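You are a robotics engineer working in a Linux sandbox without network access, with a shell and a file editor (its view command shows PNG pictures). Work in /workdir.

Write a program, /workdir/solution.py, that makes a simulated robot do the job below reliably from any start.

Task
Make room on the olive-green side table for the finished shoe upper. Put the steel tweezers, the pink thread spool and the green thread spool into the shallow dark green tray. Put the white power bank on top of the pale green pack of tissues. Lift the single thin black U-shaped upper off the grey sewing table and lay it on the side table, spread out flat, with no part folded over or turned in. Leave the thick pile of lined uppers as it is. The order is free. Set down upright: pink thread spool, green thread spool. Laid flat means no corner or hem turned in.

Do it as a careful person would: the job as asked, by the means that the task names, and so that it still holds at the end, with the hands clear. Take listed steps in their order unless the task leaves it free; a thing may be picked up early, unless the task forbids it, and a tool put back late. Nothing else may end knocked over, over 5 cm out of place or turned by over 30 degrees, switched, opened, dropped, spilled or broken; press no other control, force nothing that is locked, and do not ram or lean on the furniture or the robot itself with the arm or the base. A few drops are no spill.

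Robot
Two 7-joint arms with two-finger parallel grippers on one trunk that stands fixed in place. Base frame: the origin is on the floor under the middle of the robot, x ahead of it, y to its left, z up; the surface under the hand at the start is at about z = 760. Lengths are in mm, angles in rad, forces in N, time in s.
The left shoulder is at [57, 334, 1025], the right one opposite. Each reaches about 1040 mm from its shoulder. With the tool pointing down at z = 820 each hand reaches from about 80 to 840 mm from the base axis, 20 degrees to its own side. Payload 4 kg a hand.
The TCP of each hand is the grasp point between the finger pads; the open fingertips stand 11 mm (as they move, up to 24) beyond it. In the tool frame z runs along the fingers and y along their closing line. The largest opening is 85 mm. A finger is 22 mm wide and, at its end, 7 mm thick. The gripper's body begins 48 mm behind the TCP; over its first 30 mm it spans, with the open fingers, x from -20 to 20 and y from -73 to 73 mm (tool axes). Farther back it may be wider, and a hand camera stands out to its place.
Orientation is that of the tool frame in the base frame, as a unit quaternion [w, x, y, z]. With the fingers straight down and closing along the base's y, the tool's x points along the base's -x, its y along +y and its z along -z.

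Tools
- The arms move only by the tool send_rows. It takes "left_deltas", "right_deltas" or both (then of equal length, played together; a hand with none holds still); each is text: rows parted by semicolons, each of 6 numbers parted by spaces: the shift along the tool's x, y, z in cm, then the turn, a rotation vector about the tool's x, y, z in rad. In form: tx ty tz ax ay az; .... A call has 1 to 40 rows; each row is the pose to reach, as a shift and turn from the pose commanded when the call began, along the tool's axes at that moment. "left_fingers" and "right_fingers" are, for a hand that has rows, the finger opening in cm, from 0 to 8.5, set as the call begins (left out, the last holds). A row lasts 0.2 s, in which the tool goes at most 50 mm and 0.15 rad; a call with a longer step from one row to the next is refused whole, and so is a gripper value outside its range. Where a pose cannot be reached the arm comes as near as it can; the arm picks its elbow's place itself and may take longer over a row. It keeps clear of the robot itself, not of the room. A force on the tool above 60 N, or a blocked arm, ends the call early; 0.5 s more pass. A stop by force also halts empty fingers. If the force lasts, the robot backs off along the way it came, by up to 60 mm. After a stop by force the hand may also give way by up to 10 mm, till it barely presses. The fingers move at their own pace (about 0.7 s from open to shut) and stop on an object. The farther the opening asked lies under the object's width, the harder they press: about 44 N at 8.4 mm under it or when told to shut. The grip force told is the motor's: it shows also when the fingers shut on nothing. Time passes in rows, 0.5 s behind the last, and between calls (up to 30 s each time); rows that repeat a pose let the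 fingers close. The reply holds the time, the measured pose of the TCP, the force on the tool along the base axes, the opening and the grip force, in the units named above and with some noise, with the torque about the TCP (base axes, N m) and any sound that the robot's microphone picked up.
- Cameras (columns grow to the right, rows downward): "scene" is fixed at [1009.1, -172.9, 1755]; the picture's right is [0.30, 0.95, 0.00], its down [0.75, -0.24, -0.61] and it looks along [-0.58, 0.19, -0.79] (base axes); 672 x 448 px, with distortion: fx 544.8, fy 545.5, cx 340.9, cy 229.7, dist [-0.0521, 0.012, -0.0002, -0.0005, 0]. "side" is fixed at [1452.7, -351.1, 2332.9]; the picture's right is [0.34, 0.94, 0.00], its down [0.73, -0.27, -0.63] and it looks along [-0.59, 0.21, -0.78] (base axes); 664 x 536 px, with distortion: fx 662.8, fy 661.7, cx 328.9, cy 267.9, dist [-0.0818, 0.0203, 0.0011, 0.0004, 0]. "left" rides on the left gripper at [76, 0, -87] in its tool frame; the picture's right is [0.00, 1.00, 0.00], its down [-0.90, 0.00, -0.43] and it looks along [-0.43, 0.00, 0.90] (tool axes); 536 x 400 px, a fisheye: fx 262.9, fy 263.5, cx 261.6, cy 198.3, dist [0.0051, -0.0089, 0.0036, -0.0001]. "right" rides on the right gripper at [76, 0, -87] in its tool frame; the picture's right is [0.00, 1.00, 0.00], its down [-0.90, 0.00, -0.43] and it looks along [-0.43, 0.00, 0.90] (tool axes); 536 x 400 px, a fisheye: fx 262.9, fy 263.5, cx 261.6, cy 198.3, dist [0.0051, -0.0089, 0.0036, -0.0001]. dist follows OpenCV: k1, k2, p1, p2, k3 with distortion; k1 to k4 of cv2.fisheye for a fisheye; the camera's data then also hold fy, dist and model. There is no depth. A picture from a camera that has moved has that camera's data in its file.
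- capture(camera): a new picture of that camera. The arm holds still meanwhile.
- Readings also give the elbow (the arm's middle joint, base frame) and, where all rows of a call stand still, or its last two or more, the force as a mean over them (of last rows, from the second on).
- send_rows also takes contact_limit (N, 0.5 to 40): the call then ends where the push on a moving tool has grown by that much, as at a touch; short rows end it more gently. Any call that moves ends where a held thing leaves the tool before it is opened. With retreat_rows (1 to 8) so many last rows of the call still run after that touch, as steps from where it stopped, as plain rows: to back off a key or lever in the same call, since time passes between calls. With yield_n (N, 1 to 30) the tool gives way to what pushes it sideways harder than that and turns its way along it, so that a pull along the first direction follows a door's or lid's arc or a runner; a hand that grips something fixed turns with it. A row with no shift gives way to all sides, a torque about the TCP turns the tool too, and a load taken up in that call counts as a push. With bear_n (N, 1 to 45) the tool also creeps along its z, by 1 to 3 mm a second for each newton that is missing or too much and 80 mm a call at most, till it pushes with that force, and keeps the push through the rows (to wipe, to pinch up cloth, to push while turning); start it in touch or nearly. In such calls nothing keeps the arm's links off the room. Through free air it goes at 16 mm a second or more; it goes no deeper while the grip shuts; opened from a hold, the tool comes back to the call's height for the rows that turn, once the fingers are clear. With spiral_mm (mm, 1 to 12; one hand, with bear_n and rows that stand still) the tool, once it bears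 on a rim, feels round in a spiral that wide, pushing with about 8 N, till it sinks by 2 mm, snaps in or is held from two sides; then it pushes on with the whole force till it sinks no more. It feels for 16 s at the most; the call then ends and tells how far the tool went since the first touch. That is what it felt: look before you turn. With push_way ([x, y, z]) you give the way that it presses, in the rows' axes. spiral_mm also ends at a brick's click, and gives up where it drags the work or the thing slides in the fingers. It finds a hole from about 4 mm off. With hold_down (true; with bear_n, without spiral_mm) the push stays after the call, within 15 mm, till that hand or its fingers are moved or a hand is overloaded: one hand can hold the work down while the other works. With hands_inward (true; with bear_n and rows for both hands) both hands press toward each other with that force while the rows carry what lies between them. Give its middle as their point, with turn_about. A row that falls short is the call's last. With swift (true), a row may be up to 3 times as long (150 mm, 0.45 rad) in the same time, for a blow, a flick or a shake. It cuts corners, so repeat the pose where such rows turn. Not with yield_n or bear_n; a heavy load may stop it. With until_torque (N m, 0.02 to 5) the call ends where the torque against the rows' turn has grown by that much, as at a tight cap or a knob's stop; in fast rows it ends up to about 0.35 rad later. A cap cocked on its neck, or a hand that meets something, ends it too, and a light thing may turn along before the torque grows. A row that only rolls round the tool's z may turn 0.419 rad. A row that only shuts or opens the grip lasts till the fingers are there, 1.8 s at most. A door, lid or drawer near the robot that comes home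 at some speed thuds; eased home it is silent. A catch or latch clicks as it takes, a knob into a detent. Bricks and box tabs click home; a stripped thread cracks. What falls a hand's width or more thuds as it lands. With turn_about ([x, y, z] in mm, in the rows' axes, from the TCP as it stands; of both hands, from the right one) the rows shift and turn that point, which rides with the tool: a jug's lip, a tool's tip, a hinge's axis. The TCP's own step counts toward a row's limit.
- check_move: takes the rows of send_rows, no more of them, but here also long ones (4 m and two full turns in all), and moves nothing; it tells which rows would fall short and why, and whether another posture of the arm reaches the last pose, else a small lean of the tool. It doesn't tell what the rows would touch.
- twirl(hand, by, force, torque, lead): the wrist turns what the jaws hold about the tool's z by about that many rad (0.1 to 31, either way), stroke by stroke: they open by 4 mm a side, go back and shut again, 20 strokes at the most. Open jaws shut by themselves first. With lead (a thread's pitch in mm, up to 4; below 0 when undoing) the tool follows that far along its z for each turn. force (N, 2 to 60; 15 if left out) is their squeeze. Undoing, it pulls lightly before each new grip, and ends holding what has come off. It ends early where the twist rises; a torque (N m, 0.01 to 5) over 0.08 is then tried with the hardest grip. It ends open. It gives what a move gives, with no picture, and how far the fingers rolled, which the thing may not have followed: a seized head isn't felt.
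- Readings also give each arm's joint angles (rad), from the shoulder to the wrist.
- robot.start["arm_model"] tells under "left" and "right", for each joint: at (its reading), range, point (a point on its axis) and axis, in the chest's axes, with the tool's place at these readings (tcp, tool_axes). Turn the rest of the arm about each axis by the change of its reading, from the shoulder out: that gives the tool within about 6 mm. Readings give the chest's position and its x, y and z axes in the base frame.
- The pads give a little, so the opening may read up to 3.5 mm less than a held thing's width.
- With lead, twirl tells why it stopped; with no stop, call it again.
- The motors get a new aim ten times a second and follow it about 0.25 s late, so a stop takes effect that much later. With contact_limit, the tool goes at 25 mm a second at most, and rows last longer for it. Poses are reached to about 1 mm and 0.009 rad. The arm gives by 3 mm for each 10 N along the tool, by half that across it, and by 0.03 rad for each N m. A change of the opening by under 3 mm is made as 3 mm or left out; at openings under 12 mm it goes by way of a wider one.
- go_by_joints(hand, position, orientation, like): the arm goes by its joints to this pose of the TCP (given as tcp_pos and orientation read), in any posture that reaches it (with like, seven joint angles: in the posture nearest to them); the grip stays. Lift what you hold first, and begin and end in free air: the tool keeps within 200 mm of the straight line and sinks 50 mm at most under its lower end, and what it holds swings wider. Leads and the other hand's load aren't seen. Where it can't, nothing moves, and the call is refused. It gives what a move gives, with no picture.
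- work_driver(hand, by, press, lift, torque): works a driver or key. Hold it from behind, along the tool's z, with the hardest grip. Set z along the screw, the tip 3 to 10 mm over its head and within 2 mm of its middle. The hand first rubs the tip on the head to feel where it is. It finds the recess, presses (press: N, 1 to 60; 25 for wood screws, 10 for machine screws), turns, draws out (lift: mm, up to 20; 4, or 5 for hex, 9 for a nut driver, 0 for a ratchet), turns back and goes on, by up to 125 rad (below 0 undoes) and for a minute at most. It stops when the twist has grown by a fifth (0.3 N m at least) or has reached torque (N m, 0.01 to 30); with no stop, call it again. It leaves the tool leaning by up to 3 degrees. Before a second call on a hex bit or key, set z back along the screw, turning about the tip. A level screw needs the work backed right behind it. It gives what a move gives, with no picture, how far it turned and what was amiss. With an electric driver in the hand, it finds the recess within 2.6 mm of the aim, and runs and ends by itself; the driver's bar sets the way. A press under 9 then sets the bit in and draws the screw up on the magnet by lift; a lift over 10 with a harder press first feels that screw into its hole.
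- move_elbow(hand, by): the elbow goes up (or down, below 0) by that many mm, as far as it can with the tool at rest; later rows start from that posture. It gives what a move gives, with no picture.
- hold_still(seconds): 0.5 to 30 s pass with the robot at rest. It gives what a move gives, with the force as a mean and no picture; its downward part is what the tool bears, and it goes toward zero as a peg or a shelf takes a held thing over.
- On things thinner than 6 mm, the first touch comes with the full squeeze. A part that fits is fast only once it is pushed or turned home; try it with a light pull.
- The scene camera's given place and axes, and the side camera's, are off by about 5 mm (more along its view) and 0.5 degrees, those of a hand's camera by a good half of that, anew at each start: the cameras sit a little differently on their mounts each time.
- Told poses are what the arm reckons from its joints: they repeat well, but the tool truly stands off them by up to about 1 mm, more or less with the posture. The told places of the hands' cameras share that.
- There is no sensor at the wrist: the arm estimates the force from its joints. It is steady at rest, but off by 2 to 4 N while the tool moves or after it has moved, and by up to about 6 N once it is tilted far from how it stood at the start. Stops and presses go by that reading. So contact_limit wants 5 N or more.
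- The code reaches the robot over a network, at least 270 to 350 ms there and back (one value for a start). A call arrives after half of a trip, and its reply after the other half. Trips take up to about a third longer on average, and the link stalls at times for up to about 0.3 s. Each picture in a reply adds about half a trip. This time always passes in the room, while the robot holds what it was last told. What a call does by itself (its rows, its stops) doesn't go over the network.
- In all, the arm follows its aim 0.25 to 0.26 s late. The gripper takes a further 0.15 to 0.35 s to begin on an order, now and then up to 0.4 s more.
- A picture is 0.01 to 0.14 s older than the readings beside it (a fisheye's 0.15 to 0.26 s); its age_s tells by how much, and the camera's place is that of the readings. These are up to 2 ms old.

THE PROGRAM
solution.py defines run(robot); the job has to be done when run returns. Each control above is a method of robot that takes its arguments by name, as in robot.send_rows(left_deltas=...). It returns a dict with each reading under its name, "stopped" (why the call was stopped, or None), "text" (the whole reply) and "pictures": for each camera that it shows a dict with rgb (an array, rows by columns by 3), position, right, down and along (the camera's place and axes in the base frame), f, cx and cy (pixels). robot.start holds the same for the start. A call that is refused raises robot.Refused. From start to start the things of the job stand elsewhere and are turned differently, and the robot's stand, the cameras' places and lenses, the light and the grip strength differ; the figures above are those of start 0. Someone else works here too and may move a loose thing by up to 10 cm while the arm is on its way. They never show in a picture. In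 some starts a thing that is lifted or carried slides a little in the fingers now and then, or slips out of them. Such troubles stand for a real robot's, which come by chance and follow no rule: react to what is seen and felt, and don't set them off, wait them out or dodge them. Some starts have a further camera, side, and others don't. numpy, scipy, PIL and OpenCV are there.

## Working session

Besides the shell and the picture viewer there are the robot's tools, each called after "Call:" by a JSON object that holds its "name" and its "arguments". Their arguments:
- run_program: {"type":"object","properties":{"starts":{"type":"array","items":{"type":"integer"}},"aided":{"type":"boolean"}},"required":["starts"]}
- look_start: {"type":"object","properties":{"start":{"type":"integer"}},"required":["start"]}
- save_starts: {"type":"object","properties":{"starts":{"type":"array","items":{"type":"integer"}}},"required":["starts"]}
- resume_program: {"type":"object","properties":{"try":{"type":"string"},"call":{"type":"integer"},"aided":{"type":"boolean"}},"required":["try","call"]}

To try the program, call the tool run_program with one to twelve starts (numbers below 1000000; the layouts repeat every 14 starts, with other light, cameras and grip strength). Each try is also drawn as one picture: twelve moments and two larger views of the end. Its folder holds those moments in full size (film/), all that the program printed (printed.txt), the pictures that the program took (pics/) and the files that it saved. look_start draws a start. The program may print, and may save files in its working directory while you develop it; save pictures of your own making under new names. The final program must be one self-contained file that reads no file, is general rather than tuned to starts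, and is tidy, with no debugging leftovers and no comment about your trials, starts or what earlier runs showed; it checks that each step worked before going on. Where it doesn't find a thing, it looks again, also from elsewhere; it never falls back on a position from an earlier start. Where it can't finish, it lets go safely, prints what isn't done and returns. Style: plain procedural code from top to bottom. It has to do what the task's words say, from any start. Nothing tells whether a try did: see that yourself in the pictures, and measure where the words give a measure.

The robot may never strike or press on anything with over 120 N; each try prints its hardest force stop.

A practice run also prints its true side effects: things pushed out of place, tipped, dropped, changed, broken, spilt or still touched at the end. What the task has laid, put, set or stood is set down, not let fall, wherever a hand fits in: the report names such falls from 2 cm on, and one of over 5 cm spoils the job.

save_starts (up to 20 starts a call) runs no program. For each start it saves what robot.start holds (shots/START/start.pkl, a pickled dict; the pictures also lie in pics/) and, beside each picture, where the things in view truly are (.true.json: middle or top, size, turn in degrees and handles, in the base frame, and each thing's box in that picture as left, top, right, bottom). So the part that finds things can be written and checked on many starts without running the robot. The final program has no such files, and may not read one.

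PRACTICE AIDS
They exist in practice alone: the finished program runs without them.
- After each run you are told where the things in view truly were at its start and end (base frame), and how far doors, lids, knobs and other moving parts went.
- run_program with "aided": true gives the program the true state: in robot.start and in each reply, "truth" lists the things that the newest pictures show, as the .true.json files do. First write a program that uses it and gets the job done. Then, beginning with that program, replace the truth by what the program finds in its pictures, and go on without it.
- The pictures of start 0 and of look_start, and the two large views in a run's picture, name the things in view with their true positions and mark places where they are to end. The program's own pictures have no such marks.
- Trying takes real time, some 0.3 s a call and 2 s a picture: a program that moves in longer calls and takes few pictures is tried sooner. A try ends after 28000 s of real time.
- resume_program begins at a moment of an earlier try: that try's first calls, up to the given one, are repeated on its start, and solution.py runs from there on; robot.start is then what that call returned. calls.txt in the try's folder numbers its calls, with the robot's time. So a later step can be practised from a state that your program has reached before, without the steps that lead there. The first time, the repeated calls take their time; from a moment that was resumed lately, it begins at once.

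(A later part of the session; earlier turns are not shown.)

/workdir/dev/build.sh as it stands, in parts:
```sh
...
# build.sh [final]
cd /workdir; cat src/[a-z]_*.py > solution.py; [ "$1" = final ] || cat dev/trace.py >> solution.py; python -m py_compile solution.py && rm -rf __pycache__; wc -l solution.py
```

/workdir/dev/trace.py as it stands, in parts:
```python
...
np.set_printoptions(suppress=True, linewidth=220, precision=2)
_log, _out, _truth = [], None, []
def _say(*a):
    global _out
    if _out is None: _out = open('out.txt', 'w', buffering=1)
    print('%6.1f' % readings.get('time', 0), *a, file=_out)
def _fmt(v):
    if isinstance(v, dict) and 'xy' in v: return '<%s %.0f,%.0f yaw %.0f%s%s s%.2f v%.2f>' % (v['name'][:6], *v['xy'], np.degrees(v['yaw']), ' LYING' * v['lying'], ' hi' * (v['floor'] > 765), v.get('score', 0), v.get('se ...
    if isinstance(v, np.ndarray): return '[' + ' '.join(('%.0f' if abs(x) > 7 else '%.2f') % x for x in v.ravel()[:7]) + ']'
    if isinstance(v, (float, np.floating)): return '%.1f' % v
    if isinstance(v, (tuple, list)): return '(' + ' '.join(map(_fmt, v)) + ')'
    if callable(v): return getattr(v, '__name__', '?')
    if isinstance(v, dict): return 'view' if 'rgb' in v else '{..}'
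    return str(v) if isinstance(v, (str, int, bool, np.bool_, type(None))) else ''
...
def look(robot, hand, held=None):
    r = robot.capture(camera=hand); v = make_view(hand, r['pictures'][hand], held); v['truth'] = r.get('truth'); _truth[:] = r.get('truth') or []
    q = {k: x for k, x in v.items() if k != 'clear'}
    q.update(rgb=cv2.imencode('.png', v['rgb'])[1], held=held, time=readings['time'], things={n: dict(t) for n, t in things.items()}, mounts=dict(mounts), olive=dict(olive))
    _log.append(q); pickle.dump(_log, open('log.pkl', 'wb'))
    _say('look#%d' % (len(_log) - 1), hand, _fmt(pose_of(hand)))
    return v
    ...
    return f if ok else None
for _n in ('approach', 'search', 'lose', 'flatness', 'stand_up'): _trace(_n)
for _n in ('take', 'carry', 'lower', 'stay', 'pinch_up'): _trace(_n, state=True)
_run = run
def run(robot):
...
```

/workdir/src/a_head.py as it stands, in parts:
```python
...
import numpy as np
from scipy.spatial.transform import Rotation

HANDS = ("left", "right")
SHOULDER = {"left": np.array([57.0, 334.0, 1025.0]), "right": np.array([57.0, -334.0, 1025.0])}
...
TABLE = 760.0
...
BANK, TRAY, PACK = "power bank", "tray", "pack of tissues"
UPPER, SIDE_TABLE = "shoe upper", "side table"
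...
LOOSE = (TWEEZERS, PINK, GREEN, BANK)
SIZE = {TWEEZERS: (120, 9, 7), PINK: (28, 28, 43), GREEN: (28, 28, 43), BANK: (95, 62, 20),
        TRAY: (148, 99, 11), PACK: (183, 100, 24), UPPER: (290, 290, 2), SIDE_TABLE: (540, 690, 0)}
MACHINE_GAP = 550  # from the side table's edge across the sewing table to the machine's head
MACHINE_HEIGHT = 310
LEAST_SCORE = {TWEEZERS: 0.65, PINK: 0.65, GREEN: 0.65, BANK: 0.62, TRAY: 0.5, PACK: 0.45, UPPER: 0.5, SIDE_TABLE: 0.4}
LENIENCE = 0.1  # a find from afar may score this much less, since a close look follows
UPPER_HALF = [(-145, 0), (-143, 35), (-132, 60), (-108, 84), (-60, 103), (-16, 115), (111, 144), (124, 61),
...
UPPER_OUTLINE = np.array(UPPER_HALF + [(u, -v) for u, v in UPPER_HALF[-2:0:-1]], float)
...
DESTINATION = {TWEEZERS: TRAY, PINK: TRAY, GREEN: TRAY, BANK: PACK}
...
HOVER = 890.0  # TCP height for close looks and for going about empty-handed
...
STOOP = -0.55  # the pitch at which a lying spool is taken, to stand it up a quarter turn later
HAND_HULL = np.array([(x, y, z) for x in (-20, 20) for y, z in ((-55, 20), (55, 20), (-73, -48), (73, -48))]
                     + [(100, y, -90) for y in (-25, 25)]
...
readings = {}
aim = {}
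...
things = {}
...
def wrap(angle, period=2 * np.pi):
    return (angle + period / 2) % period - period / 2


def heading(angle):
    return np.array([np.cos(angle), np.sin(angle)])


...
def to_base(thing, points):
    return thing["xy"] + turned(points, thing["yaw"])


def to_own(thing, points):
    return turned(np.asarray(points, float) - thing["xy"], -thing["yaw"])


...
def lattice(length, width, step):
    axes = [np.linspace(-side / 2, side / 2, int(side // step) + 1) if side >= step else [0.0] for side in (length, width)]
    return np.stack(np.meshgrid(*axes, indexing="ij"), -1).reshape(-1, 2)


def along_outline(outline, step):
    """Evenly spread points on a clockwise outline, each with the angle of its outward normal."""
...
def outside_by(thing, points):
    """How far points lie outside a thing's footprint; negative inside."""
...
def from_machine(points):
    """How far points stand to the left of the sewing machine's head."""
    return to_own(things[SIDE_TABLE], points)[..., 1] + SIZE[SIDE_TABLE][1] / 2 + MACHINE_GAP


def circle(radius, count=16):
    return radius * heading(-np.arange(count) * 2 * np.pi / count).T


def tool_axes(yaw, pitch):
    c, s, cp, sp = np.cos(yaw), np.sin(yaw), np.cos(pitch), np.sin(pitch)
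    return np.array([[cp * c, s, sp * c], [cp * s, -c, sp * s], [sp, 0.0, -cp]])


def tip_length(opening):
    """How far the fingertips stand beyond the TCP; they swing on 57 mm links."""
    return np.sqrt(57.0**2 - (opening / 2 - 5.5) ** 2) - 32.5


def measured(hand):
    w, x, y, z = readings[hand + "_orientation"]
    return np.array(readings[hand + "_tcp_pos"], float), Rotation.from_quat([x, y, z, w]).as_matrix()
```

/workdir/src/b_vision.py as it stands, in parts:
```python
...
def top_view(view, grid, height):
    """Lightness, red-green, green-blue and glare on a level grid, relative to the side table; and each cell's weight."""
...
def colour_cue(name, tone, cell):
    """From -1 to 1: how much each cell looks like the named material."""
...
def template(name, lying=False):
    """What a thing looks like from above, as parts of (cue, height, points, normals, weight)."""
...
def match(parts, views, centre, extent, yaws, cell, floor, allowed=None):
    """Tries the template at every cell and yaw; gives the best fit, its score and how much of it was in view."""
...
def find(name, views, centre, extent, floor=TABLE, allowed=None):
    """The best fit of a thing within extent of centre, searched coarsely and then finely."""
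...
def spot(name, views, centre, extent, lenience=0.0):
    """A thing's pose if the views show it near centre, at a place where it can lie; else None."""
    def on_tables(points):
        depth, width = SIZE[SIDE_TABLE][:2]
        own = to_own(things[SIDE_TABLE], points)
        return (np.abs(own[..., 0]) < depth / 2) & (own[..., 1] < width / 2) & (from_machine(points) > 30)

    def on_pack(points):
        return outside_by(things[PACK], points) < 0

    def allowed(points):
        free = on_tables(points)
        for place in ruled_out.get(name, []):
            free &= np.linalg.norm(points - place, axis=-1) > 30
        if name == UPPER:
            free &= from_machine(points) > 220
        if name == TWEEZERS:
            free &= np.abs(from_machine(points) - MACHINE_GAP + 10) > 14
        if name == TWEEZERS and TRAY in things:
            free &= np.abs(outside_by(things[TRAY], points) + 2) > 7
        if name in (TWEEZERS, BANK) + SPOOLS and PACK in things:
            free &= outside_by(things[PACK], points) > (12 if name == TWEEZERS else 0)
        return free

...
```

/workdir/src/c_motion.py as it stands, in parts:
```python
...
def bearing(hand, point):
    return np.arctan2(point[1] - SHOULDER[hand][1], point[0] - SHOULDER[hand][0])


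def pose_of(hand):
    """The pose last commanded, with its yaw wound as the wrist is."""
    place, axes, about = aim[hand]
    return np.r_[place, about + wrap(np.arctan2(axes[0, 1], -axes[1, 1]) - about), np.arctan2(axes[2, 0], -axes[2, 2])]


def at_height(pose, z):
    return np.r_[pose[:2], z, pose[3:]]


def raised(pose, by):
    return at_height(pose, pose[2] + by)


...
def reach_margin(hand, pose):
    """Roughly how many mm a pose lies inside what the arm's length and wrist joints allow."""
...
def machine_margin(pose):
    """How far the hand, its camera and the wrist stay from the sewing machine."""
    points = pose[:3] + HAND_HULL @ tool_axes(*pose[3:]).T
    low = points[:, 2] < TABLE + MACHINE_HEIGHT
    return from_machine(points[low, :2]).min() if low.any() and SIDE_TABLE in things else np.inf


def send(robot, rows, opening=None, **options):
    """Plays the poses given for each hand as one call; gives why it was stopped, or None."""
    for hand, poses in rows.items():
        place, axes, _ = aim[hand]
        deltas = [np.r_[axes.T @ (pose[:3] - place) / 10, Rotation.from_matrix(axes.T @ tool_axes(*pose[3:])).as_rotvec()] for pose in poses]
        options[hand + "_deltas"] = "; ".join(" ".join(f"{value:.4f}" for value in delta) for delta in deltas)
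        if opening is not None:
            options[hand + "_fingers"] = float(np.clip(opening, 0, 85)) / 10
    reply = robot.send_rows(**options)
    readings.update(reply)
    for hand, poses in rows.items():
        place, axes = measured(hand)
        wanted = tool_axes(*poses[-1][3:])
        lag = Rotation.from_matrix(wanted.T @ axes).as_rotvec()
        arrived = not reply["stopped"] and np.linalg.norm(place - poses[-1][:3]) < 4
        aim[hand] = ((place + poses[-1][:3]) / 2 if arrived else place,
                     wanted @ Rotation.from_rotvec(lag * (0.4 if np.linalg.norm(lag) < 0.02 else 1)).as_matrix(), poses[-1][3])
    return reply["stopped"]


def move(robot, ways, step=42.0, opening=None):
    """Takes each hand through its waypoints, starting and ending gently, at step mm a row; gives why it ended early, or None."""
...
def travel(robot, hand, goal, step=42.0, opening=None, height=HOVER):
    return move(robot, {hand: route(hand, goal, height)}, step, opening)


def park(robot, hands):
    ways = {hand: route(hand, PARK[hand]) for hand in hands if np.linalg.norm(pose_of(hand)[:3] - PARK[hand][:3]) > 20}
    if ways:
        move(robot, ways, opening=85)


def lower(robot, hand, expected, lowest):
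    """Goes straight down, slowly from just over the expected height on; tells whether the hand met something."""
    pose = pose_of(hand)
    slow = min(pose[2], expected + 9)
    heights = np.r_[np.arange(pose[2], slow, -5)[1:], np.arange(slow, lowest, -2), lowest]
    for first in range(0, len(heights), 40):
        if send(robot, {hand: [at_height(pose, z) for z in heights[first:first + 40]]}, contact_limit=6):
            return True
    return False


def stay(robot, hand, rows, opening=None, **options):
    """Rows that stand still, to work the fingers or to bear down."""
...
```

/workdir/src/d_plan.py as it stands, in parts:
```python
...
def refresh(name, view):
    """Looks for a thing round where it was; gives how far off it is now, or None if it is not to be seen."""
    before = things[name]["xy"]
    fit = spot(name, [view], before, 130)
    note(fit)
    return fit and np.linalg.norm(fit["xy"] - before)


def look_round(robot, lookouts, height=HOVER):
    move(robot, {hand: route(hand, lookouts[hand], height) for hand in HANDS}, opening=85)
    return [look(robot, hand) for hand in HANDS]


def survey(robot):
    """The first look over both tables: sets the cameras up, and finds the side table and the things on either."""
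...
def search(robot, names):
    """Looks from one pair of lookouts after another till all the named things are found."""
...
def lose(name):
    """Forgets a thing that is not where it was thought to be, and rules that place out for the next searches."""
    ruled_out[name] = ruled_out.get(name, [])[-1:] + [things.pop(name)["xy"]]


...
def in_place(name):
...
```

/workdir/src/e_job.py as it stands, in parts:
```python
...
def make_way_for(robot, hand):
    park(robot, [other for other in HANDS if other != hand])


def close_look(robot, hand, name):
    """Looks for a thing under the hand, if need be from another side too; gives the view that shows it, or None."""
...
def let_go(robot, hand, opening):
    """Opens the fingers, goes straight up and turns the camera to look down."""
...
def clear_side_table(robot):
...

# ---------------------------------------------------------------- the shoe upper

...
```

View /workdir/dev/m.png

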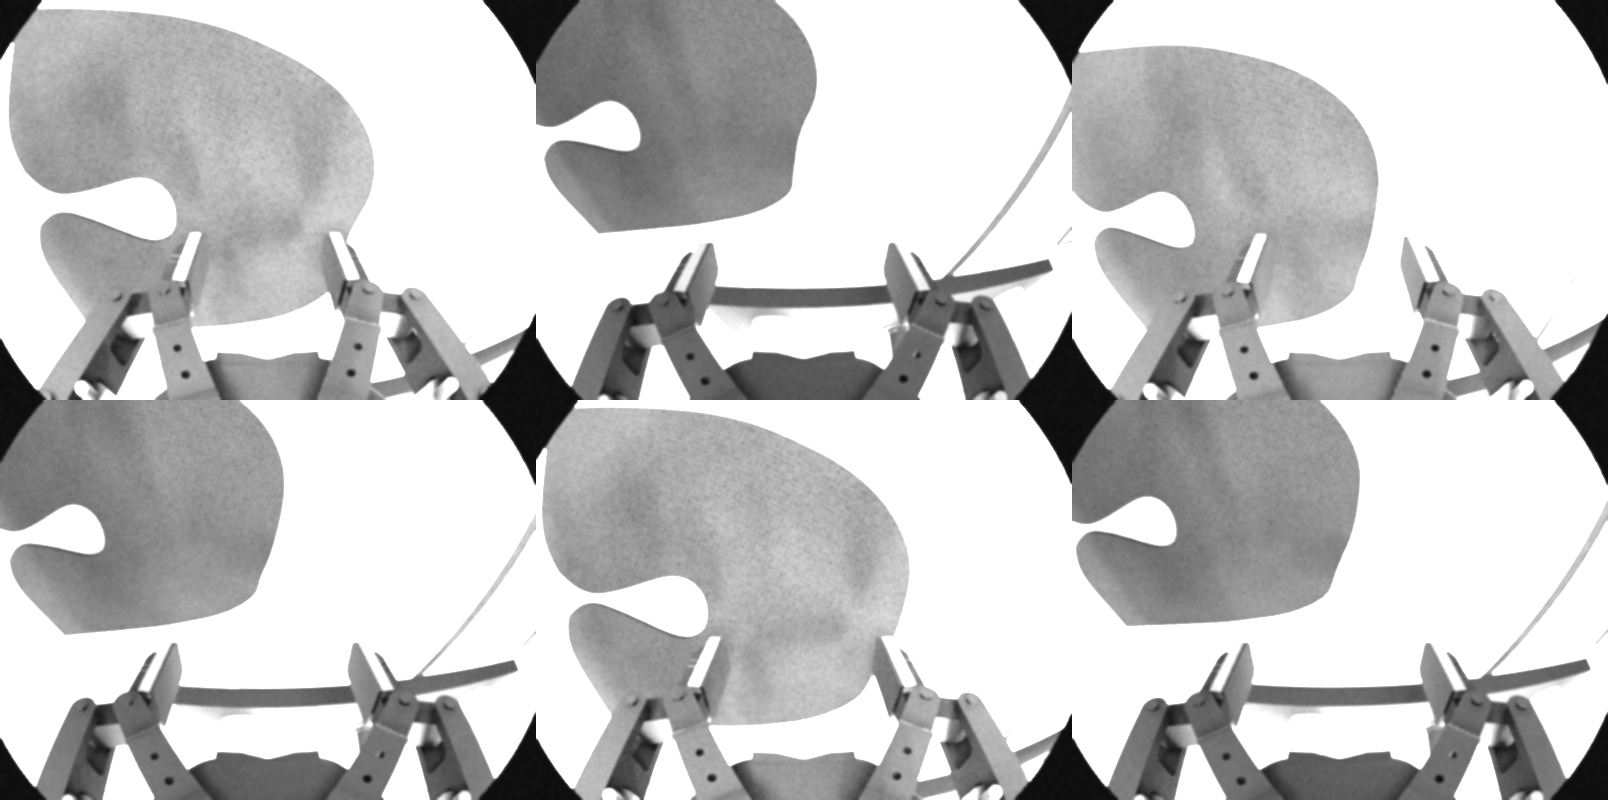

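```bash
cd /workdir; cp -r src dev/src_bak1; python - <<'E'
import re
def sub(path, old, new, count=1):
    s=open(path).read()
    assert old in s, (path, old)
    open(path,'w').write(s.replace(old,new,count))

sub('src/a_head.py','from scipy.spatial.transform import Rotation','from scipy.spatial import cKDTree\nfrom scipy.spatial.transform import Rotation')
sub('src/a_head.py','MACHINE_HEIGHT = 310\n','MACHINE_HEIGHT = 310\nPILE_ZONE = 220  # the pile of lined uppers lies within this of the machine\'s head\n')
sub('src/a_head.py','HAND_HULL =','''PINCH_AT, PINCH_OPENING = (-100, 0), 60  # where on the upper's toe it is pinched, in its own frame
HANGING = 1045.0  # TCP height at which the upper hangs clear of the tables
LAYING = [(240, 1030), (120, 965), (-30, 850), (-100, 797)]  # toward the heels from the middle of its place, and TCP height
HAND_HULL =''')
sub('src/a_head.py','def circle(radius','''def on_tables(points):
    depth, width = SIZE[SIDE_TABLE][:2]
    own = to_own(things[SIDE_TABLE], points)
    return (np.abs(own[..., 0]) < depth / 2) & (own[..., 1] < width / 2) & (from_machine(points) > 30)


def circle(radius''')
sub('src/b_vision.py','''    def on_tables(points):
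        depth, width = SIZE[SIDE_TABLE][:2]
        own = to_own(things[SIDE_TABLE], points)
        return (np.abs(own[..., 0]) < depth / 2) & (own[..., 1] < width / 2) & (from_machine(points) > 30)

''','')
sub('src/b_vision.py','from_machine(points) > 220','from_machine(points) > PILE_ZONE')
open('src/b_vision.py','a').write('''

def black_patch(view, centre):
    """The points round centre that show black cloth, how deep inside it each lies, and which are the largest patch's core."""
    grid = centre + lattice(720, 720, 3).reshape(241, 241, 2)
    tone, weight = top_view(view, grid, TABLE + SIZE[UPPER][2])
    black = (colour_cue("black", tone, 3) > 0) & (weight > 0) & on_tables(grid) & (from_machine(grid) > PILE_ZONE)
    depth = 3 * cv2.distanceTransform(black.astype(np.uint8), cv2.DIST_L2, 5)
    labels = cv2.connectedComponents((depth > 18).astype(np.uint8))[1]
    largest = 1 + np.argmax(np.bincount(labels.ravel(), minlength=2)[1:])
    return grid[black], depth[black], labels[black] == largest


def find_toe(view, centre):
    """The upper's pose going by its toe alone, if that lies open; else None."""
    parts = [(cue, height, points[points[:, 0] < -10], None, weight) for cue, height, points, _, weight in template(UPPER)]
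    fit = match(parts, [view], centre, (180, 180), np.arange(0, 2 * np.pi, 0.07), 4.0, TABLE)
    return fit if fit["score"] > 0.8 else None
''')

sub('src/c_motion.py','''    for hand, poses in rows.items():
        place, axes, _ = aim[hand]
        deltas = [np.r_[axes.T @ (pose[:3] - place) / 10, Rotation.from_matrix(axes.T @ tool_axes(*pose[3:])).as_rotvec()] for pose in poses]
        options[hand + "_deltas"] = "; ".join(" ".join(f"{value:.4f}" for value in delta) for delta in deltas)
''','''    deltas = {}
    for hand, poses in rows.items():
        place, axes, _ = aim[hand]
        deltas[hand] = [np.r_[axes.T @ (pose[:3] - place) / 10, Rotation.from_matrix(axes.T @ tool_axes(*pose[3:])).as_rotvec()] for pose in poses]
    lead = 1 + int(max(max(np.linalg.norm(first[:3]) / 4.6, np.linalg.norm(first[3:]) / 0.135) for first, *_ in deltas.values()))
    for hand, (first, *rest) in deltas.items():
        played = [first * (k + 1) / lead for k in range(lead)] + rest
        options[hand + "_deltas"] = "; ".join(" ".join(f"{value:.4f}" for value in delta) for delta in played)
''')
sub('src/c_motion.py','''range(0, len(heights), 40):
        if send(robot, {hand: [at_height(pose, z) for z in heights[first:first + 40]]}''','''range(0, len(heights), 36):
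        if send(robot, {hand: [at_height(pose, z) for z in heights[first:first + 36]]}''')

s=open('src/e_job.py').read()
s=s[:s.index('# ---------------------------------------------------------------- the shoe upper')]
s+='''def inspect(robot):
    """Looks over the tray and the pack anew, and forgets what is no longer to be seen there."""
    for holder in (PACK, TRAY):
        if holder in things:
            hand = min(HANDS, key=lambda hand: np.linalg.norm(things[holder]["xy"] - SHOULDER[hand][:2]))
            make_way_for(robot, hand)
            travel(robot, hand, overlook(hand, things[holder]["xy"], HOVER + 20), opening=85)
            view = close_look(robot, hand, holder)
            if view is None:
                del things[holder]
            for name in LOOSE:
                if view and DESTINATION[name] == holder and name in things and refresh(name, view) is None:
                    del things[name]


# ---------------------------------------------------------------- the shoe upper

def upper_in_place():
    return UPPER in things and things[UPPER].get("flat") and outside_by(things[SIDE_TABLE], to_base(things[UPPER], UPPER_OUTLINE)).max() < -40


def examine_upper(robot):
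    """Looks down on the upper and records its pose, whether it lies flat and where it can be pinched; tells whether it was seen."""
    make_way_for(robot, "left")
    for _ in range(3):
        centre = things[UPPER]["xy"]
        travel(robot, "left", overlook("left", centre, 1030), opening=85)
        view = look(robot, "left")
        points, depth, core = black_patch(view, centre)
        if core.sum() < 300:
            lose(UPPER)
            return False
        things[UPPER]["xy"] = middle = points[core].mean(0)
        if np.linalg.norm(middle - centre) < 35:
            break
    upper = find(UPPER, [view], middle, 60)
    gap = cKDTree(points).query(to_base(upper, along_outline(UPPER_OUTLINE, 4)[0]))[0].max()
    flat = upper["score"] > 0.8 and gap < 20
    things[UPPER] = dict(upper, xy=upper["xy"] if flat else middle, flat=flat, toe=upper if flat else find_toe(view, middle),
                         rim=points[core & (depth > min(32, depth.max() - 4))])
    return True


def pinch_plan(by_toe, attempt):
    """Where to pinch the upper so that the fold runs across it: (pose, the side of the hand that it will hang on), or None.

    With its toe hidden, it is taken at one far end or another, to hang out and show the toe the next time.
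    """
    upper = things[UPPER]
    if by_toe:
        xy, onward = to_base(upper["toe"], PINCH_AT), upper["toe"]["yaw"]
    else:
        out = upper["rim"] - upper["xy"]
        far = np.argmax(np.linalg.norm(out, axis=1) + 0.4 * out @ heading(2.4 * attempt))
        xy, onward = upper["rim"][far], np.arctan2(-out[far, 1], -out[far, 0])
    ahead = bearing("left", xy)
    for pitch in np.array([0, 1, -1, 2, -2, 3, -3, 4, -4, 5, -5]) / 10:
        for side in sorted((1, -1), key=lambda side: abs(wrap(onward - side * np.pi / 2 - ahead))):
            z = TABLE + SIZE[UPPER][2] + tip_length(PINCH_OPENING) * np.cos(pitch) + 11 * abs(np.sin(pitch))
            pose = np.r_[xy, z, ahead + wrap(onward - side * np.pi / 2 - ahead), pitch]
            pose[:2] -= tip_length(PINCH_OPENING) * tool_axes(*pose[3:])[:2, 2]
            if min(reach_margin("left", pose), reach_margin("left", raised(pose, 60))) > 5:
                return pose, side
    return None


def has_cloth():
    return 1.5 < readings["left_width"] < 20


def rise_from_table(robot):
    """The first lift after bearing down, in a call of its own since the arm was pressing deeper than it stood."""
    send(robot, {"left": [raised(pose_of("left"), by) for by in (5, 12, 22, 32, 40)]})


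def pinch_up(robot, pinch):
    """Pinches a fold of the upper and lifts it till it hangs; tells whether it came along."""
    travel(robot, "left", raised(pinch, 14), opening=PINCH_OPENING, height=pinch[2] + 60)
    if not lower(robot, "left", pinch[2], pinch[2] - 9):
        return False
    stay(robot, "left", 4, bear_n=10)
    stay(robot, "left", 8, 0, bear_n=10)
    rise_from_table(robot)
    toward = things[SIDE_TABLE]["xy"] - pinch[:2]
    top = 0.6 * pinch[:2] + 0.4 * things[UPPER]["xy"] + toward * min(120 / np.linalg.norm(toward), 1) - SHOULDER["left"][:2]
    top = SHOULDER["left"][:2] + top * np.clip(np.linalg.norm(top), 330, 630) / np.linalg.norm(top)
    return has_cloth() and not move(robot, {"left": [np.r_[top, HANGING, pinch[3], 0]]}, 25) and has_cloth()


def lay_down(robot, side):
    """Trails the hanging upper onto the side table, far end first, and strokes the pinched fold open."""
    table = things[SIDE_TABLE]
    way = [np.r_[to_base(table, (-15, 50 + side * offset)), z, table["yaw"], 0] for offset, z in LAYING]
    if travel(robot, "left", way[0], 25) or not has_cloth() or move(robot, {"left": way[1:]}, 16) or not has_cloth():
        return
    lower(robot, "left", TABLE + 26, TABLE + 20)
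    for opening in (None, 25, 45, 60, 75):
        stay(robot, "left", 3, opening, bear_n=6)
    rise_from_table(robot)


def side_table_clear():
    return all(outside_by(things[SIDE_TABLE], things[name]["xy"]) > 0 for name in LOOSE if name in things)


def move_upper(robot):
    """Lays the upper on the side table, again and again till a look shows it flat there."""
    by_toe = 0
    for attempt in range(10):
        if UPPER not in things:
            search(robot, [UPPER])
        if UPPER not in things:
            return
        if not examine_upper(robot):
            continue
        if upper_in_place() or attempt == 9:
            return
        by_toe = by_toe + 1 if things[UPPER]["flat"] or things[UPPER]["toe"] and by_toe < 2 else 0
        plan = pinch_plan(by_toe, attempt)
        if plan:
            if pinch_up(robot, plan[0]):
                lay_down(robot, plan[1])
                things[UPPER]["xy"] = pose_of("left")[:2] + 100 * heading(pose_of("left")[3] + plan[1] * np.pi / 2)
            put_down(robot, "left")


# ---------------------------------------------------------------- the job

def put_down(robot, hand):
    """Sets down whatever the hand still holds, and takes the hand up and away from it."""
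    if 1.5 < readings[hand + "_width"] < 70 and readings[hand + "_finger_force"] > 10:
        lower(robot, hand, TABLE + 60, TABLE + 15)
    let_go(robot, hand, 85)


def undone():
    return [name for name in LOOSE if not in_place(name)] + ([] if upper_in_place() else [UPPER])


def work(robot):
    survey(robot)
    for _ in range(3 if SIDE_TABLE in things else 0):
        clear_side_table(robot)
        if side_table_clear():
            move_upper(robot)
        inspect(robot)
        if not undone():
            return


def run(robot):
    readings.update(robot.start)
    for hand, sense in zip(HANDS, (-1, 1)):
        place, axes = measured(hand)
        aim[hand] = place, axes, bearing(hand, place) + sense * readings[hand + "_joint angles"][6]
    try:
        work(robot)
    except robot.Refused as refusal:
        print("A call was refused:", refusal)
        for hand in HANDS:
            put_down(robot, hand)
    park(robot, HANDS)
    print("Not done: " + ", ".join(undone()) if undone() else "All done.")
'''
open('src/e_job.py','w').write(s)
sub('src/d_plan.py','def look_round(','''def overlook(hand, xy, z):
    """A pose at height z from which the hand's camera has the place xy in the middle of its clear view."""
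    ahead = bearing(hand, xy)
    poses = [np.r_[xy - 1.3 * (z - TABLE) * pitch * heading(ahead), z, ahead, pitch] for pitch in (0.2, 0, 0.35, -0.2, 0.5, -0.4)]
    return max(poses, key=lambda pose: min(reach_margin(hand, pose), machine_margin(pose), 15))


def look_round(''')
t=open('dev/trace.py').read()
t=t.replace("('approach', 'search', 'lose', 'flatness', 'stand_up')","('approach', 'search', 'lose', 'pinch_plan', 'inspect')").replace("'stay', 'pinch_up')","'pinch_up', 'lay_down')")
t=t.replace("_run = run","""_examine = examine_upper
def examine_upper(robot):
    r = _examine(robot); t = next((t for t in _truth if t['name'] == 'shoe upper'), None)
    if r:
        u = things[UPPER]; v = _views[-1]; pts = black_patch(v, u['xy'])[0]
        gap = cKDTree(pts).query(to_base(u, along_outline(UPPER_OUTLINE, 4)[0]))[0].max()
        _say('examine', _fmt(u), 'flat', u['flat'], 'gap %.0f' % gap, 'toe', u['toe'] and '%.2f' % u['toe']['score'], t and 'true %s open %s top %s' % (t['centre'], t['lies_open'], t['top_z']))
    return r
_run = run""").replace("_log, _out, _truth = [], None, []","_log, _out, _truth, _views = [], None, [], []").replace("    _log.append(q);","    _views[:] = [v]; _log.append(q);")
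open('dev/trace.py','w').write(t)
E
dev/build.sh
```

```text
1092 solution.py
```

Call:
{"name": "run_program", "arguments": {"starts": [4,8,1], "aided": true}}

```text
start 4: the program ran to its end; ended at 1073 s after 476 calls; force stops 0; side effects: thread spool tipped; picture: runs/015_start4/film.png
truly, at the start (base frame, mm): tweezers middle [438.0, 439.0, 764.0], turned -91.0 degrees; bobbin tray middle [383.0, -306.0, 765.0], turned -128.0 degrees; thread spool middle [517.0, 184.0, 781.0], turned -69.0 degrees; thread spool middle [493.0, 343.0, 781.0], turned -178.0 degrees; power bank middle [432.0, 171.0, 770.0], turned -91.0 degrees; pack of tissues middle [486.0, -508.0, 772.0], turned -75.0 degrees; shoe upper middle [674.0, -166.0, 762.0], its own corners [[563.0, -103.0, 762.0], [559.0, -258.0, 762.0], [827.0, -266.0, 762.0], [731.0, 7.0, 762.0]], 100% lying open; side table top [570.0, 350.0, 760.0], turned -90.0 degrees
truly, at the end (base frame, mm): tweezers middle [364.0, -296.0, 768.0], turned -127.0 degrees; bobbin tray middle [383.0, -306.0, 765.0], turned -128.0 degrees; thread spool middle [421.0, -289.0, 785.0], turned -66.0 degrees; thread spool middle [383.0, 141.0, 781.0], turned -101.0 degrees; power bank middle [491.0, -515.0, 794.0], turned -72.0 degrees; pack of tissues middle [486.0, -508.0, 772.0], turned -75.0 degrees; shoe upper middle [674.0, -166.0, 762.0], its own corners [[563.0, -103.0, 762.0], [559.0, -258.0, 762.0], [827.0, -266.0, 762.0], [731.0, 7.0, 762.0]], 100% lying open; side table top [570.0, 350.0, 760.0], turned -90.0 degrees; foot pressure screw middle [548.0, -637.0, 1019.0], turned to 135.0 degrees (shut 0.0, open 270.0); take-up lever middle [491.0, -647.0, 969.0], turned to 0.0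 degrees (shut 0.0, open 45.0); pre-tension nut middle [463.0, -675.0, 980.0], turned to 135.0 degrees (shut 0.0, open 270.0); tension nut middle [471.0, -674.0, 877.0], turned to 135.0 degrees (shut 0.0, open 270.0); foot lifter middle [589.0, -620.0, 862.0], turned to -0.0 degrees (shut 0.0, open 80.0); winder spindle middle [550.0, -825.0, 996.0], turned to 0.0 degrees (shut 0.0, open 360.0); winder latch middle [533.0, -862.0, 1003.0], turned to 0.0 degrees (shut 0.0, open 48.0); presser foot middle [539.0, -638.0, 784.0], slid to -0.0 (shut 0.0, open 13.0)
truly, parts that move: foot pressure screw turns from 0 (shut) to 270 (open) degrees: 135 at the start, 135 to 135 on the way, 135 at the end; pre-tension nut turns from 0 (shut) to 270 (open) degrees: 135 at the start, 135 to 135 on the way, 135 at the end; take-up lever turns from 0 (shut) to 45 (open) degrees: 0 at the start, 0 to 0 on the way, 0 at the end; slide plate slides from 0 (shut) to 45 (open) mm: -0 at the start, -0 to -0 on the way, -0 at the end; foot lifter turns from 0 (shut) to 80 (open) degrees: -0 at the start, -0 to -0 on the way, -0 at the end; presser foot slides from 0 (shut) to 13 (open) mm: -0 at the start, -0 to -0 on the way, -0 at the end; needle bar slides from 0 (shut) to 31 (open) mm: 0 at the start, 0 to 0 on the way, 0 at the end; tension nut turns from 0 (shut) to 270 (open) degrees: 135 at the start, 135 to 135 on the way, 135 at the end
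Not done: green spool, shoe upper

start 8: the program ran to its end; ended at 306 s after 129 calls; force stops 0; side effects: none; picture: runs/015_start8/film.png
truly, at the start (base frame, mm): tweezers middle [641.0, 230.0, 764.0], turned -56.0 degrees; bobbin tray middle [421.0, -80.0, 765.0], turned 147.0 degrees; thread spool middle [455.0, 260.0, 781.0], turned -93.0 degrees; thread spool middle [676.0, 369.0, 781.0], turned -140.0 degrees; power bank middle [366.0, 300.0, 770.0], turned 108.0 degrees; pack of tissues middle [484.0, -455.0, 772.0], turned 114.0 degrees; shoe upper middle [674.0, -117.0, 762.0], its own corners [[563.0, -53.0, 762.0], [559.0, -208.0, 762.0], [827.0, -216.0, 762.0], [731.0, 57.0, 762.0]], 100% lying open; side table top [570.0, 400.0, 760.0], turned -90.0 degrees
truly, at the end (base frame, mm): tweezers middle [408.0, -100.0, 768.0], turned -34.0 degrees; bobbin tray middle [421.0, -82.0, 765.0], turned 147.0 degrees; thread spool middle [401.0, -48.0, 785.0], turned -115.0 degrees; thread spool middle [461.0, -87.0, 785.0], turned -157.0 degrees; power bank middle [485.0, -456.0, 794.0], turned 114.0 degrees; pack of tissues middle [484.0, -455.0, 772.0], turned 114.0 degrees; shoe upper middle [573.0, 398.0, 762.0], its own corners [[473.0, 319.0, 762.0], [609.0, 257.0, 762.0], [727.0, 498.0, 762.0], [431.0, 515.0, 762.0]], 100% lying open; side table top [570.0, 400.0, 760.0], turned -90.0 degrees; pre-tension nut middle [463.0, -625.0, 980.0], turned to 135.0 degrees (shut 0.0, open 270.0); foot pressure screw middle [548.0, -587.0, 1019.0], turned to 135.0 degrees (shut 0.0, open 270.0); winder spindle middle [550.0, -775.0, 996.0], turned to 0.0 degrees (shut 0.0, open 360.0); foot lifter middle [589.0, -570.0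, 862.0], turned to -0.0 degrees (shut 0.0, open 80.0); winder latch middle [533.0, -812.0, 1003.0], turned to 0.0 degrees (shut 0.0, open 48.0); presser foot middle [539.0, -588.0, 784.0], slid to -0.0 (shut 0.0, open 13.0); stitch length dial middle [459.0, -812.0, 892.0], turned to 90.0 degrees (shut 0.0, open 180.0); slide plate middle [530.0, -548.0, 760.0], slid to -0.0 (shut 0.0, open 45.0)
truly, parts that move: foot pressure screw turns from 0 (shut) to 270 (open) degrees: 135 at the start, 135 to 135 on the way, 135 at the end; pre-tension nut turns from 0 (shut) to 270 (open) degrees: 135 at the start, 135 to 135 on the way, 135 at the end; foot lifter turns from 0 (shut) to 80 (open) degrees: -0 at the start, -0 to -0 on the way, -0 at the end; tension nut turns from 0 (shut) to 270 (open) degrees: 135 at the start, 135 to 135 on the way, 135 at the end; take-up lever turns from 0 (shut) to 45 (open) degrees: 0 at the start, 0 to 0 on the way, 0 at the end; winder spindle turns from 0 (shut) to 360 (open) degrees: 0 at the start, 0 to 0 on the way, 0 at the end; winder latch turns from 0 (shut) to 48 (open) degrees: 0 at the start, 0 to 0 on the way, 0 at the end; presser foot slides from 0 (shut) to 13 (open) mm: -0 at the start, -0 to -0 on the way, -0 at the end
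All done.

start 1: the program ran to its end; ended at 473 s after 297 calls; force stops 0; side effects: none; picture: runs/015_start1/film.png
truly, at the start (base frame, mm): tweezers middle [407.0, 301.0, 764.0], turned -120.0 degrees; bobbin tray middle [323.0, -171.0, 765.0], turned -47.0 degrees; thread spool middle [252.0, 352.0, 781.0], turned 52.0 degrees; thread spool middle [624.0, 166.0, 781.0], turned -172.0 degrees; power bank middle [452.0, 145.0, 770.0], turned -118.0 degrees; pack of tissues middle [325.0, -517.0, 772.0], turned 92.0 degrees; shoe upper middle [574.0, -166.0, 762.0], its own corners [[463.0, -103.0, 762.0], [459.0, -258.0, 762.0], [727.0, -266.0, 762.0], [631.0, 7.0, 762.0]], 100% lying open; side table top [470.0, 350.0, 760.0], turned -90.0 degrees
truly, at the end (base frame, mm): tweezers middle [309.0, -188.0, 768.0], turned 134.0 degrees; bobbin tray middle [323.0, -172.0, 765.0], turned -46.0 degrees; thread spool middle [252.0, 352.0, 781.0], turned 52.0 degrees; thread spool middle [364.0, -181.0, 785.0], turned 145.0 degrees; power bank middle [325.0, -517.0, 794.0], turned -88.0 degrees; pack of tissues middle [325.0, -517.0, 772.0], turned 92.0 degrees; shoe upper middle [574.0, -166.0, 762.0], its own corners [[463.0, -103.0, 762.0], [459.0, -258.0, 762.0], [727.0, -266.0, 762.0], [631.0, 7.0, 762.0]], 100% lying open; side table top [470.0, 350.0, 760.0], turned -90.0 degrees; foot pressure screw middle [448.0, -637.0, 1019.0], turned to 135.0 degrees (shut 0.0, open 270.0); pre-tension nut middle [363.0, -675.0, 980.0], turned to 135.0 degrees (shut 0.0, open 270.0); foot lifter middle [489.0, -620.0, 862.0], turned to -0.0 degrees (shut 0.0, open 80.0); winder spindle middle [450.0, -825.0, 996.0], turned to 0.0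 degrees (shut 0.0, open 360.0); winder latch middle [433.0, -862.0, 1003.0], turned to 0.0 degrees (shut 0.0, open 48.0); presser foot middle [439.0, -638.0, 784.0], slid to -0.0 (shut 0.0, open 13.0); slide plate middle [430.0, -598.0, 760.0], slid to -0.0 (shut 0.0, open 45.0)
truly, parts that move: foot pressure screw turns from 0 (shut) to 270 (open) degrees: 135 at the start, 135 to 135 on the way, 135 at the end; foot lifter turns from 0 (shut) to 80 (open) degrees: -0 at the start, -0 to -0 on the way, -0 at the end; pre-tension nut turns from 0 (shut) to 270 (open) degrees: 135 at the start, 135 to 135 on the way, 135 at the end; winder spindle turns from 0 (shut) to 360 (open) degrees: 0 at the start, 0 to 0 on the way, 0 at the end; presser foot slides from 0 (shut) to 13 (open) mm: -0 at the start, -0 to -0 on the way, -0 at the end; slide plate slides from 0 (shut) to 45 (open) mm: -0 at the start, -0 to -0 on the way, -0 at the end; tension nut turns from 0 (shut) to 270 (open) degrees: 135 at the start, 135 to 135 on the way, 135 at the end; needle bar slides from 0 (shut) to 31 (open) mm: 0 at the start, 0 to 0 on the way, 0 at the end
Not done: pink spool, shoe upper
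```

```bash
cd /workdir; cat runs/015_start8/out.txt | cut -c1-200 | tail -28; echo ======; grep -n "" runs/015_start1/out.txt | cut -c1-200 | sed -n 1,85p
```

```text
 216.2   spot  <tweeze 406,-99 yaw 147 s0.91 v1.00> err -2 +1
 216.2 approach  tweezers -> (42.2 left [406 -99 785 -0.57 0.00] final_drop)
 222.6 lower  left 785.2 779.2 -> True | z 793.9 w 36.4 F [-0.2, -1.2, 0.9]
 225.8 take  left tweezers [406 -99 785 -0.57 0.00] -> False | z 795.7 w 0.0 F [0.3, -1.6, -0.7]
 232.2 look#21 left [406 -98 890 -0.57 0.00]
 232.2   spot  <tweeze 405,-98 yaw 147 s0.87 v1.00> err -3 +2
 232.2   spot  <tray 423,-82 yaw 146 s0.76 v1.00> err +2 -0
 236.2 look#22 left [618 -76 1030 -0.63 0.20]
 236.2 examine <shoe u 674,-117 yaw 19 s0.96 v1.00> flat True gap 6 toe 0.96 true [674.0, -117.0, 762.0] open 1.0 top 762.0
 236.2 pinch_plan 1 0 -> ([579 -150 781 -1.24 0.00] 1)
 242.1 lower  left 781.0 772.0 -> True | z 783.1 w 60.4 F [0.3, 0.5, 0.2]
 251.0 !! send left err 12 [581 -152 827 -1.24 0.01] w 4.0 None | left joints allow a turn about the tool's z of: [2.618, -3.665]
 254.6 pinch_up  [579 -150 781 -1.24 0.00] -> True
 271.8 lower  left 786.0 780.0 -> True | z 788.3 w 4.0 F [0.6, -0.8, 1.7]
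 283.1 !! send left err 4 [568 298 818 -0.00 -0.00] w 74.8 None | left joints allow a turn about the tool's z of: [4.014, -3.84]
 283.1 lay_down  1 -> None
 290.8 look#23 left [497 390 1030 0.12 0.20]
 290.8 examine <shoe u 571,398 yaw 87 s0.98 v1.00> flat True gap 8 toe 0.98 true [573.0, 398.0, 762.0] open 1.0 top 766.0
 296.4 look#24 right [449 -443 910 -0.27 0.20]
 296.4   spot  <pack o 485,-457 yaw 23 s0.83 v1.00> err +1 -2
 296.4   spot  <power  486,-457 yaw 23 hi s0.80 v1.00> err +1 -1
 300.6 look#25 right [391 -105 910 0.60 0.20]
 300.6   spot  <tray 421,-81 yaw 146 s0.86 v1.00> err +0 +1
 300.6   spot  <tweeze 410,-103 yaw 147 s0.96 v1.00> err +2 -3
 300.6   spot  <pink s 401,-48 yaw 0 s1.00 v1.00> err +0 +0
 300.6   spot  <green  462,-87 yaw 0 s0.83 v1.00> err +1 +0
 300.6 inspect  -> None
 306.2 end cpu 29 <side t 582,348 yaw 0 s0.80 v1.00> <tray 421,-81 yaw 146 s0.86 v1.00> <pack o 485,-457 yaw 23 s0.83 v1.00> <shoe u 571,398 yaw 87 s0.98 v1.00> <tweeze 410,-103 yaw 147 s0.96 v1.00> <
======
1:   7.4 look#0 left [430 370 1090 -0.00 0.00]
2:   7.4 look#1 right [430 -240 1090 -0.00 -0.00]
3:  10.7 look#2 left [600 370 1090 0.00 0.20]
4:  10.7 look#3 right [600 -200 1090 0.00 0.20]
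5:  10.7   spot  <tray 325,-171 yaw 134 s0.88 v1.00> err +2 +0
6:  10.7   spot  <pack o 325,-516 yaw 2 s0.87 v0.95> err -0 +1
7:  10.7   spot  <shoe u 575,-165 yaw 19 s0.94 v1.00> err +1 +1 open 1.0 top 762.0
8:  10.7   spot  <tweeze 405,300 yaw 60 s0.86 v1.00> err -2 -2
9:  10.7   spot  <pink s 252,351 yaw 0 s0.99 v1.00> err +0 -1
10:  10.7   spot  <green  625,168 yaw 0 s0.99 v1.00> err +1 +2
11:  10.7   spot  <power  452,146 yaw 153 s0.92 v1.00> err +0 +2
12:  33.8 look#4 left [406 300 890 1.05 0.00]
13:  33.8   spot  <tweeze 408,304 yaw 61 s0.89 v1.00> err +1 +2
14:  33.8 approach  tweezers -> (58.1 left [408 304 785 1.07 0.00] final_drop)
15:  41.2 lower  left 785.2 779.2 -> True | z 782.9 w 36.8 F [1.0, 0.5, 0.0]
16:  46.3 take  left tweezers [408 304 785 1.07 0.00] -> True | z 843.3 w 8.8 F [1.0, 0.8, -1.1]
17:  51.7 look#5 left [309 -186 843 -0.80 0.00]
18:  51.7   spot  <tray 323,-172 yaw 135 s0.99 v0.65> err -0 -2
19:  54.9 carry  left tweezers [408 304 785 1.07 0.00] final_drop -> [307 -188 787 -0.79 0.00] | z 843.2 w 8.8 F [0.8, -0.7, -0.2]
20:  59.0 lower  left 787.2 775.2 -> True | z 791.0 w 8.8 F [0.0, 1.4, 0.7]
21:  64.6 look#6 left [308 -188 890 -0.79 0.00]
22:  64.6   spot  <tweeze 304,-185 yaw 137 s0.94 v1.00> err -3 +0
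23:  64.6   spot  <tray 324,-172 yaw 134 s0.99 v1.00> err +1 -2
24:  69.7 look#7 left [625 168 890 -0.55 -0.00]
25:  69.7   spot  <green  626,165 yaw 0 s1.00 v1.00> err +2 -1
26:  69.7 approach  green spool -> (63.4 left [626 165 797 -0.29 0.00] final_drop)
27:  75.8 lower  left 787.9 796.9 -> False | z 796.6 w 60.4 F [0.5, 1.3, -0.1]
28:  79.9 take  left green spool [626 165 797 -0.29 0.00] -> True | z 855.4 w 27.1 F [1.2, -0.9, -1.8]
29:  84.2 look#8 left [359 -185 855 -1.04 -0.00]
30:  84.2   spot  <tray 325,-173 yaw 134 s0.98 v0.55> err +2 -2
31:  86.8 carry  left green spool [626 165 797 -0.29 0.00] final_drop -> [361 -186 799 -1.04 0.00] | z 854.7 w 27.1 F [0.5, 0.9, -0.2]
32:  91.2 lower  left 798.9 786.9 -> True | z 801.2 w 27.1 F [1.0, 1.1, 1.3]
33:  97.3 look#9 left [362 -186 890 -1.05 -0.00]
34:  97.3   spot  <green  360,-182 yaw 0 s1.00 v1.00> err -1 +1
35:  97.3   spot  <tray 323,-172 yaw 134 s0.89 v0.88> err +0 -1
36: 103.5 !! send left err 4 [450 560 1050 0.30 0.00] w 85.2 None | left joints allow a turn about the tool's z of: [2.793, -4.189]
37: 110.7 !! send right err 25 [251 351 890 0.78 0.20] w 85.2 None | right hand out of reach, approached as far as the arm can: row 2 (row 2: the arm would meet the other arm; short by 11.0 mm and 0.0
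38: 110.7 look#10 right [255 327 896 0.77 0.20]
39: 110.7   spot  <pink s 252,354 yaw 0 s0.99 v1.00> err +0 +2
40: 113.3 !! send right err 26 [252 354 890 0.77 0.20] w 85.2 None | right hand out of reach, approached as far as the arm can: row 1 (row 1: the arm would meet the other arm; short by 4.0 mm and 0.0 
41: 113.3 look#11 right [253 328 895 0.77 0.20]
42: 113.3   spot  <pink s 252,354 yaw 0 s0.99 v1.00> err +0 +2
43: 115.2 !! send right err 25 [252 354 890 0.77 0.20] w 85.2 None | right hand out of reach, approached as far as the arm can: row 1 (row 1: the arm would meet the other arm; short by 4.0 mm and 0.0 
44: 115.2 look#12 right [254 329 895 0.77 0.20]
45: 115.2   spot  <pink s 252,354 yaw 0 s0.99 v1.00> err +0 +2
46: 117.1 !! send right err 25 [252 354 890 0.77 0.20] w 85.2 None | right hand out of reach, approached as far as the arm can: row 1 (row 1: the arm would meet the other arm; short by 4.0 mm and 0.0 
47: 117.1 look#13 right [254 329 895 0.77 0.20]
48: 117.1   spot  <pink s 253,354 yaw 0 s0.99 v1.00> err +1 +2
49: 118.9 !! send right err 25 [253 354 890 0.77 0.20] w 85.2 None | right hand out of reach, approached as far as the arm can: row 1 (row 1: the arm would meet the other arm; short by 4.0 mm and 0.0 
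50: 118.9 look#14 right [254 329 895 0.77 0.20]
51: 118.9   spot  <pink s 253,354 yaw 0 s0.99 v1.00> err +1 +2
52: 118.9 approach  pink spool -> None
53: 120.9 !! send right err 25 [253 354 890 0.77 0.20] w 85.2 None | right hand out of reach, approached as far as the arm can: row 1 (row 1: the arm would meet the other arm; short by 4.0 mm and 0.0 
54: 120.9 look#15 right [254 329 895 0.77 0.20]
55: 120.9   spot  <pink s 253,354 yaw 0 s0.99 v1.00> err +1 +2
56: 122.7 !! send right err 25 [253 354 890 0.77 0.20] w 85.2 None | right hand out of reach, approached as far as the arm can: row 1 (row 1: the arm would meet the other arm; short by 4.0 mm and 0.0 
57: 122.7 look#16 right [254 329 895 0.77 0.20]
58: 122.7   spot  <pink s 253,354 yaw 0 s0.99 v1.00> err +1 +2
59: 124.5 !! send right err 25 [253 354 890 0.77 0.20] w 85.2 None | right hand out of reach, approached as far as the arm can: row 1 (row 1: the arm would meet the other arm; short by 4.0 mm and 0.0 
60: 124.5 look#17 right [254 329 895 0.77 0.20]
61: 124.5   spot  <pink s 253,354 yaw 0 s0.99 v1.00> err +1 +2
62: 126.4 !! send right err 25 [253 354 890 0.77 0.20] w 85.2 None | right hand out of reach, approached as far as the arm can: row 1 (row 1: the arm would meet the other arm; short by 4.0 mm and 0.0 
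63: 126.4 look#18 right [254 329 895 0.77 0.20]
64: 126.4   spot  <pink s 253,354 yaw 0 s0.99 v1.00> err +1 +2
65: 128.3 !! send right err 25 [253 354 890 0.77 0.20] w 85.2 None | right hand out of reach, approached as far as the arm can: row 1 (row 1: the arm would meet the other arm; short by 4.0 mm and 0.0 
66: 128.3 look#19 right [254 329 895 0.77 0.20]
67: 128.3   spot  <pink s 253,354 yaw 0 s0.99 v1.00> err +1 +2
68: 128.3 approach  pink spool -> None
69: 133.0 look#20 right [451 145 890 -0.47 -0.00]
70: 133.0   spot  <power  454,144 yaw 152 s0.85 v1.00> err +2 -1
71: 133.0 approach  power bank -> (51.1 right [454 144 782 -0.49 0.00] final_drop)
72: 138.5 lower  right 773.0 782.0 -> False | z 781.6 w 85.2 F [-0.6, 0.5, 1.2]
73: 143.0 take  right power bank [454 144 782 -0.49 0.00] -> True | z 840.2 w 61.9 F [-1.2, 0.0, -3.8]
74: 149.8 look#21 right [324 -516 840 0.04 -0.00]
75: 149.8   spot  <pack o 327,-517 yaw 2 s0.67 v0.37> err +2 -0
76: 152.1 carry  right power bank [454 144 782 -0.49 0.00] final_drop -> [327 -517 806 0.03 0.00] | z 840.2 w 61.9 F [-0.3, 1.4, -2.4]
77: 154.7 lower  right 806.0 772.0 -> True | z 813.9 w 61.9 F [-1.0, 0.5, -1.1]
78: 160.3 look#22 right [327 -517 890 0.03 0.00]
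79: 160.3   spot  <power  327,-517 yaw 1 hi s0.83 v1.00> err +2 -0
80: 160.3   spot  <pack o 326,-519 yaw 2 s0.82 v0.95> err +1 -2
81: 168.0 !! send right err 20 [253 354 890 0.77 0.20] w 85.2 None | right hand out of reach, approached as far as the arm can: row 1 (row 1: the arm would meet the other arm; short by 5.0 mm and 0.0 
82: 168.0 look#23 right [256 334 890 0.75 0.20]
83: 168.0   spot  <pink s 252,354 yaw 0 s0.99 v1.00> err +0 +2
84: 170.0 !! send right err 18 [252 354 890 0.77 0.20] w 85.2 None | right hand out of reach, approached as far as the arm can: row 2 (row 2: the arm would meet the other arm; short by 9.0 mm and 0.01
85: 170.0 look#24 right [256 335 890 0.75 0.20]
```

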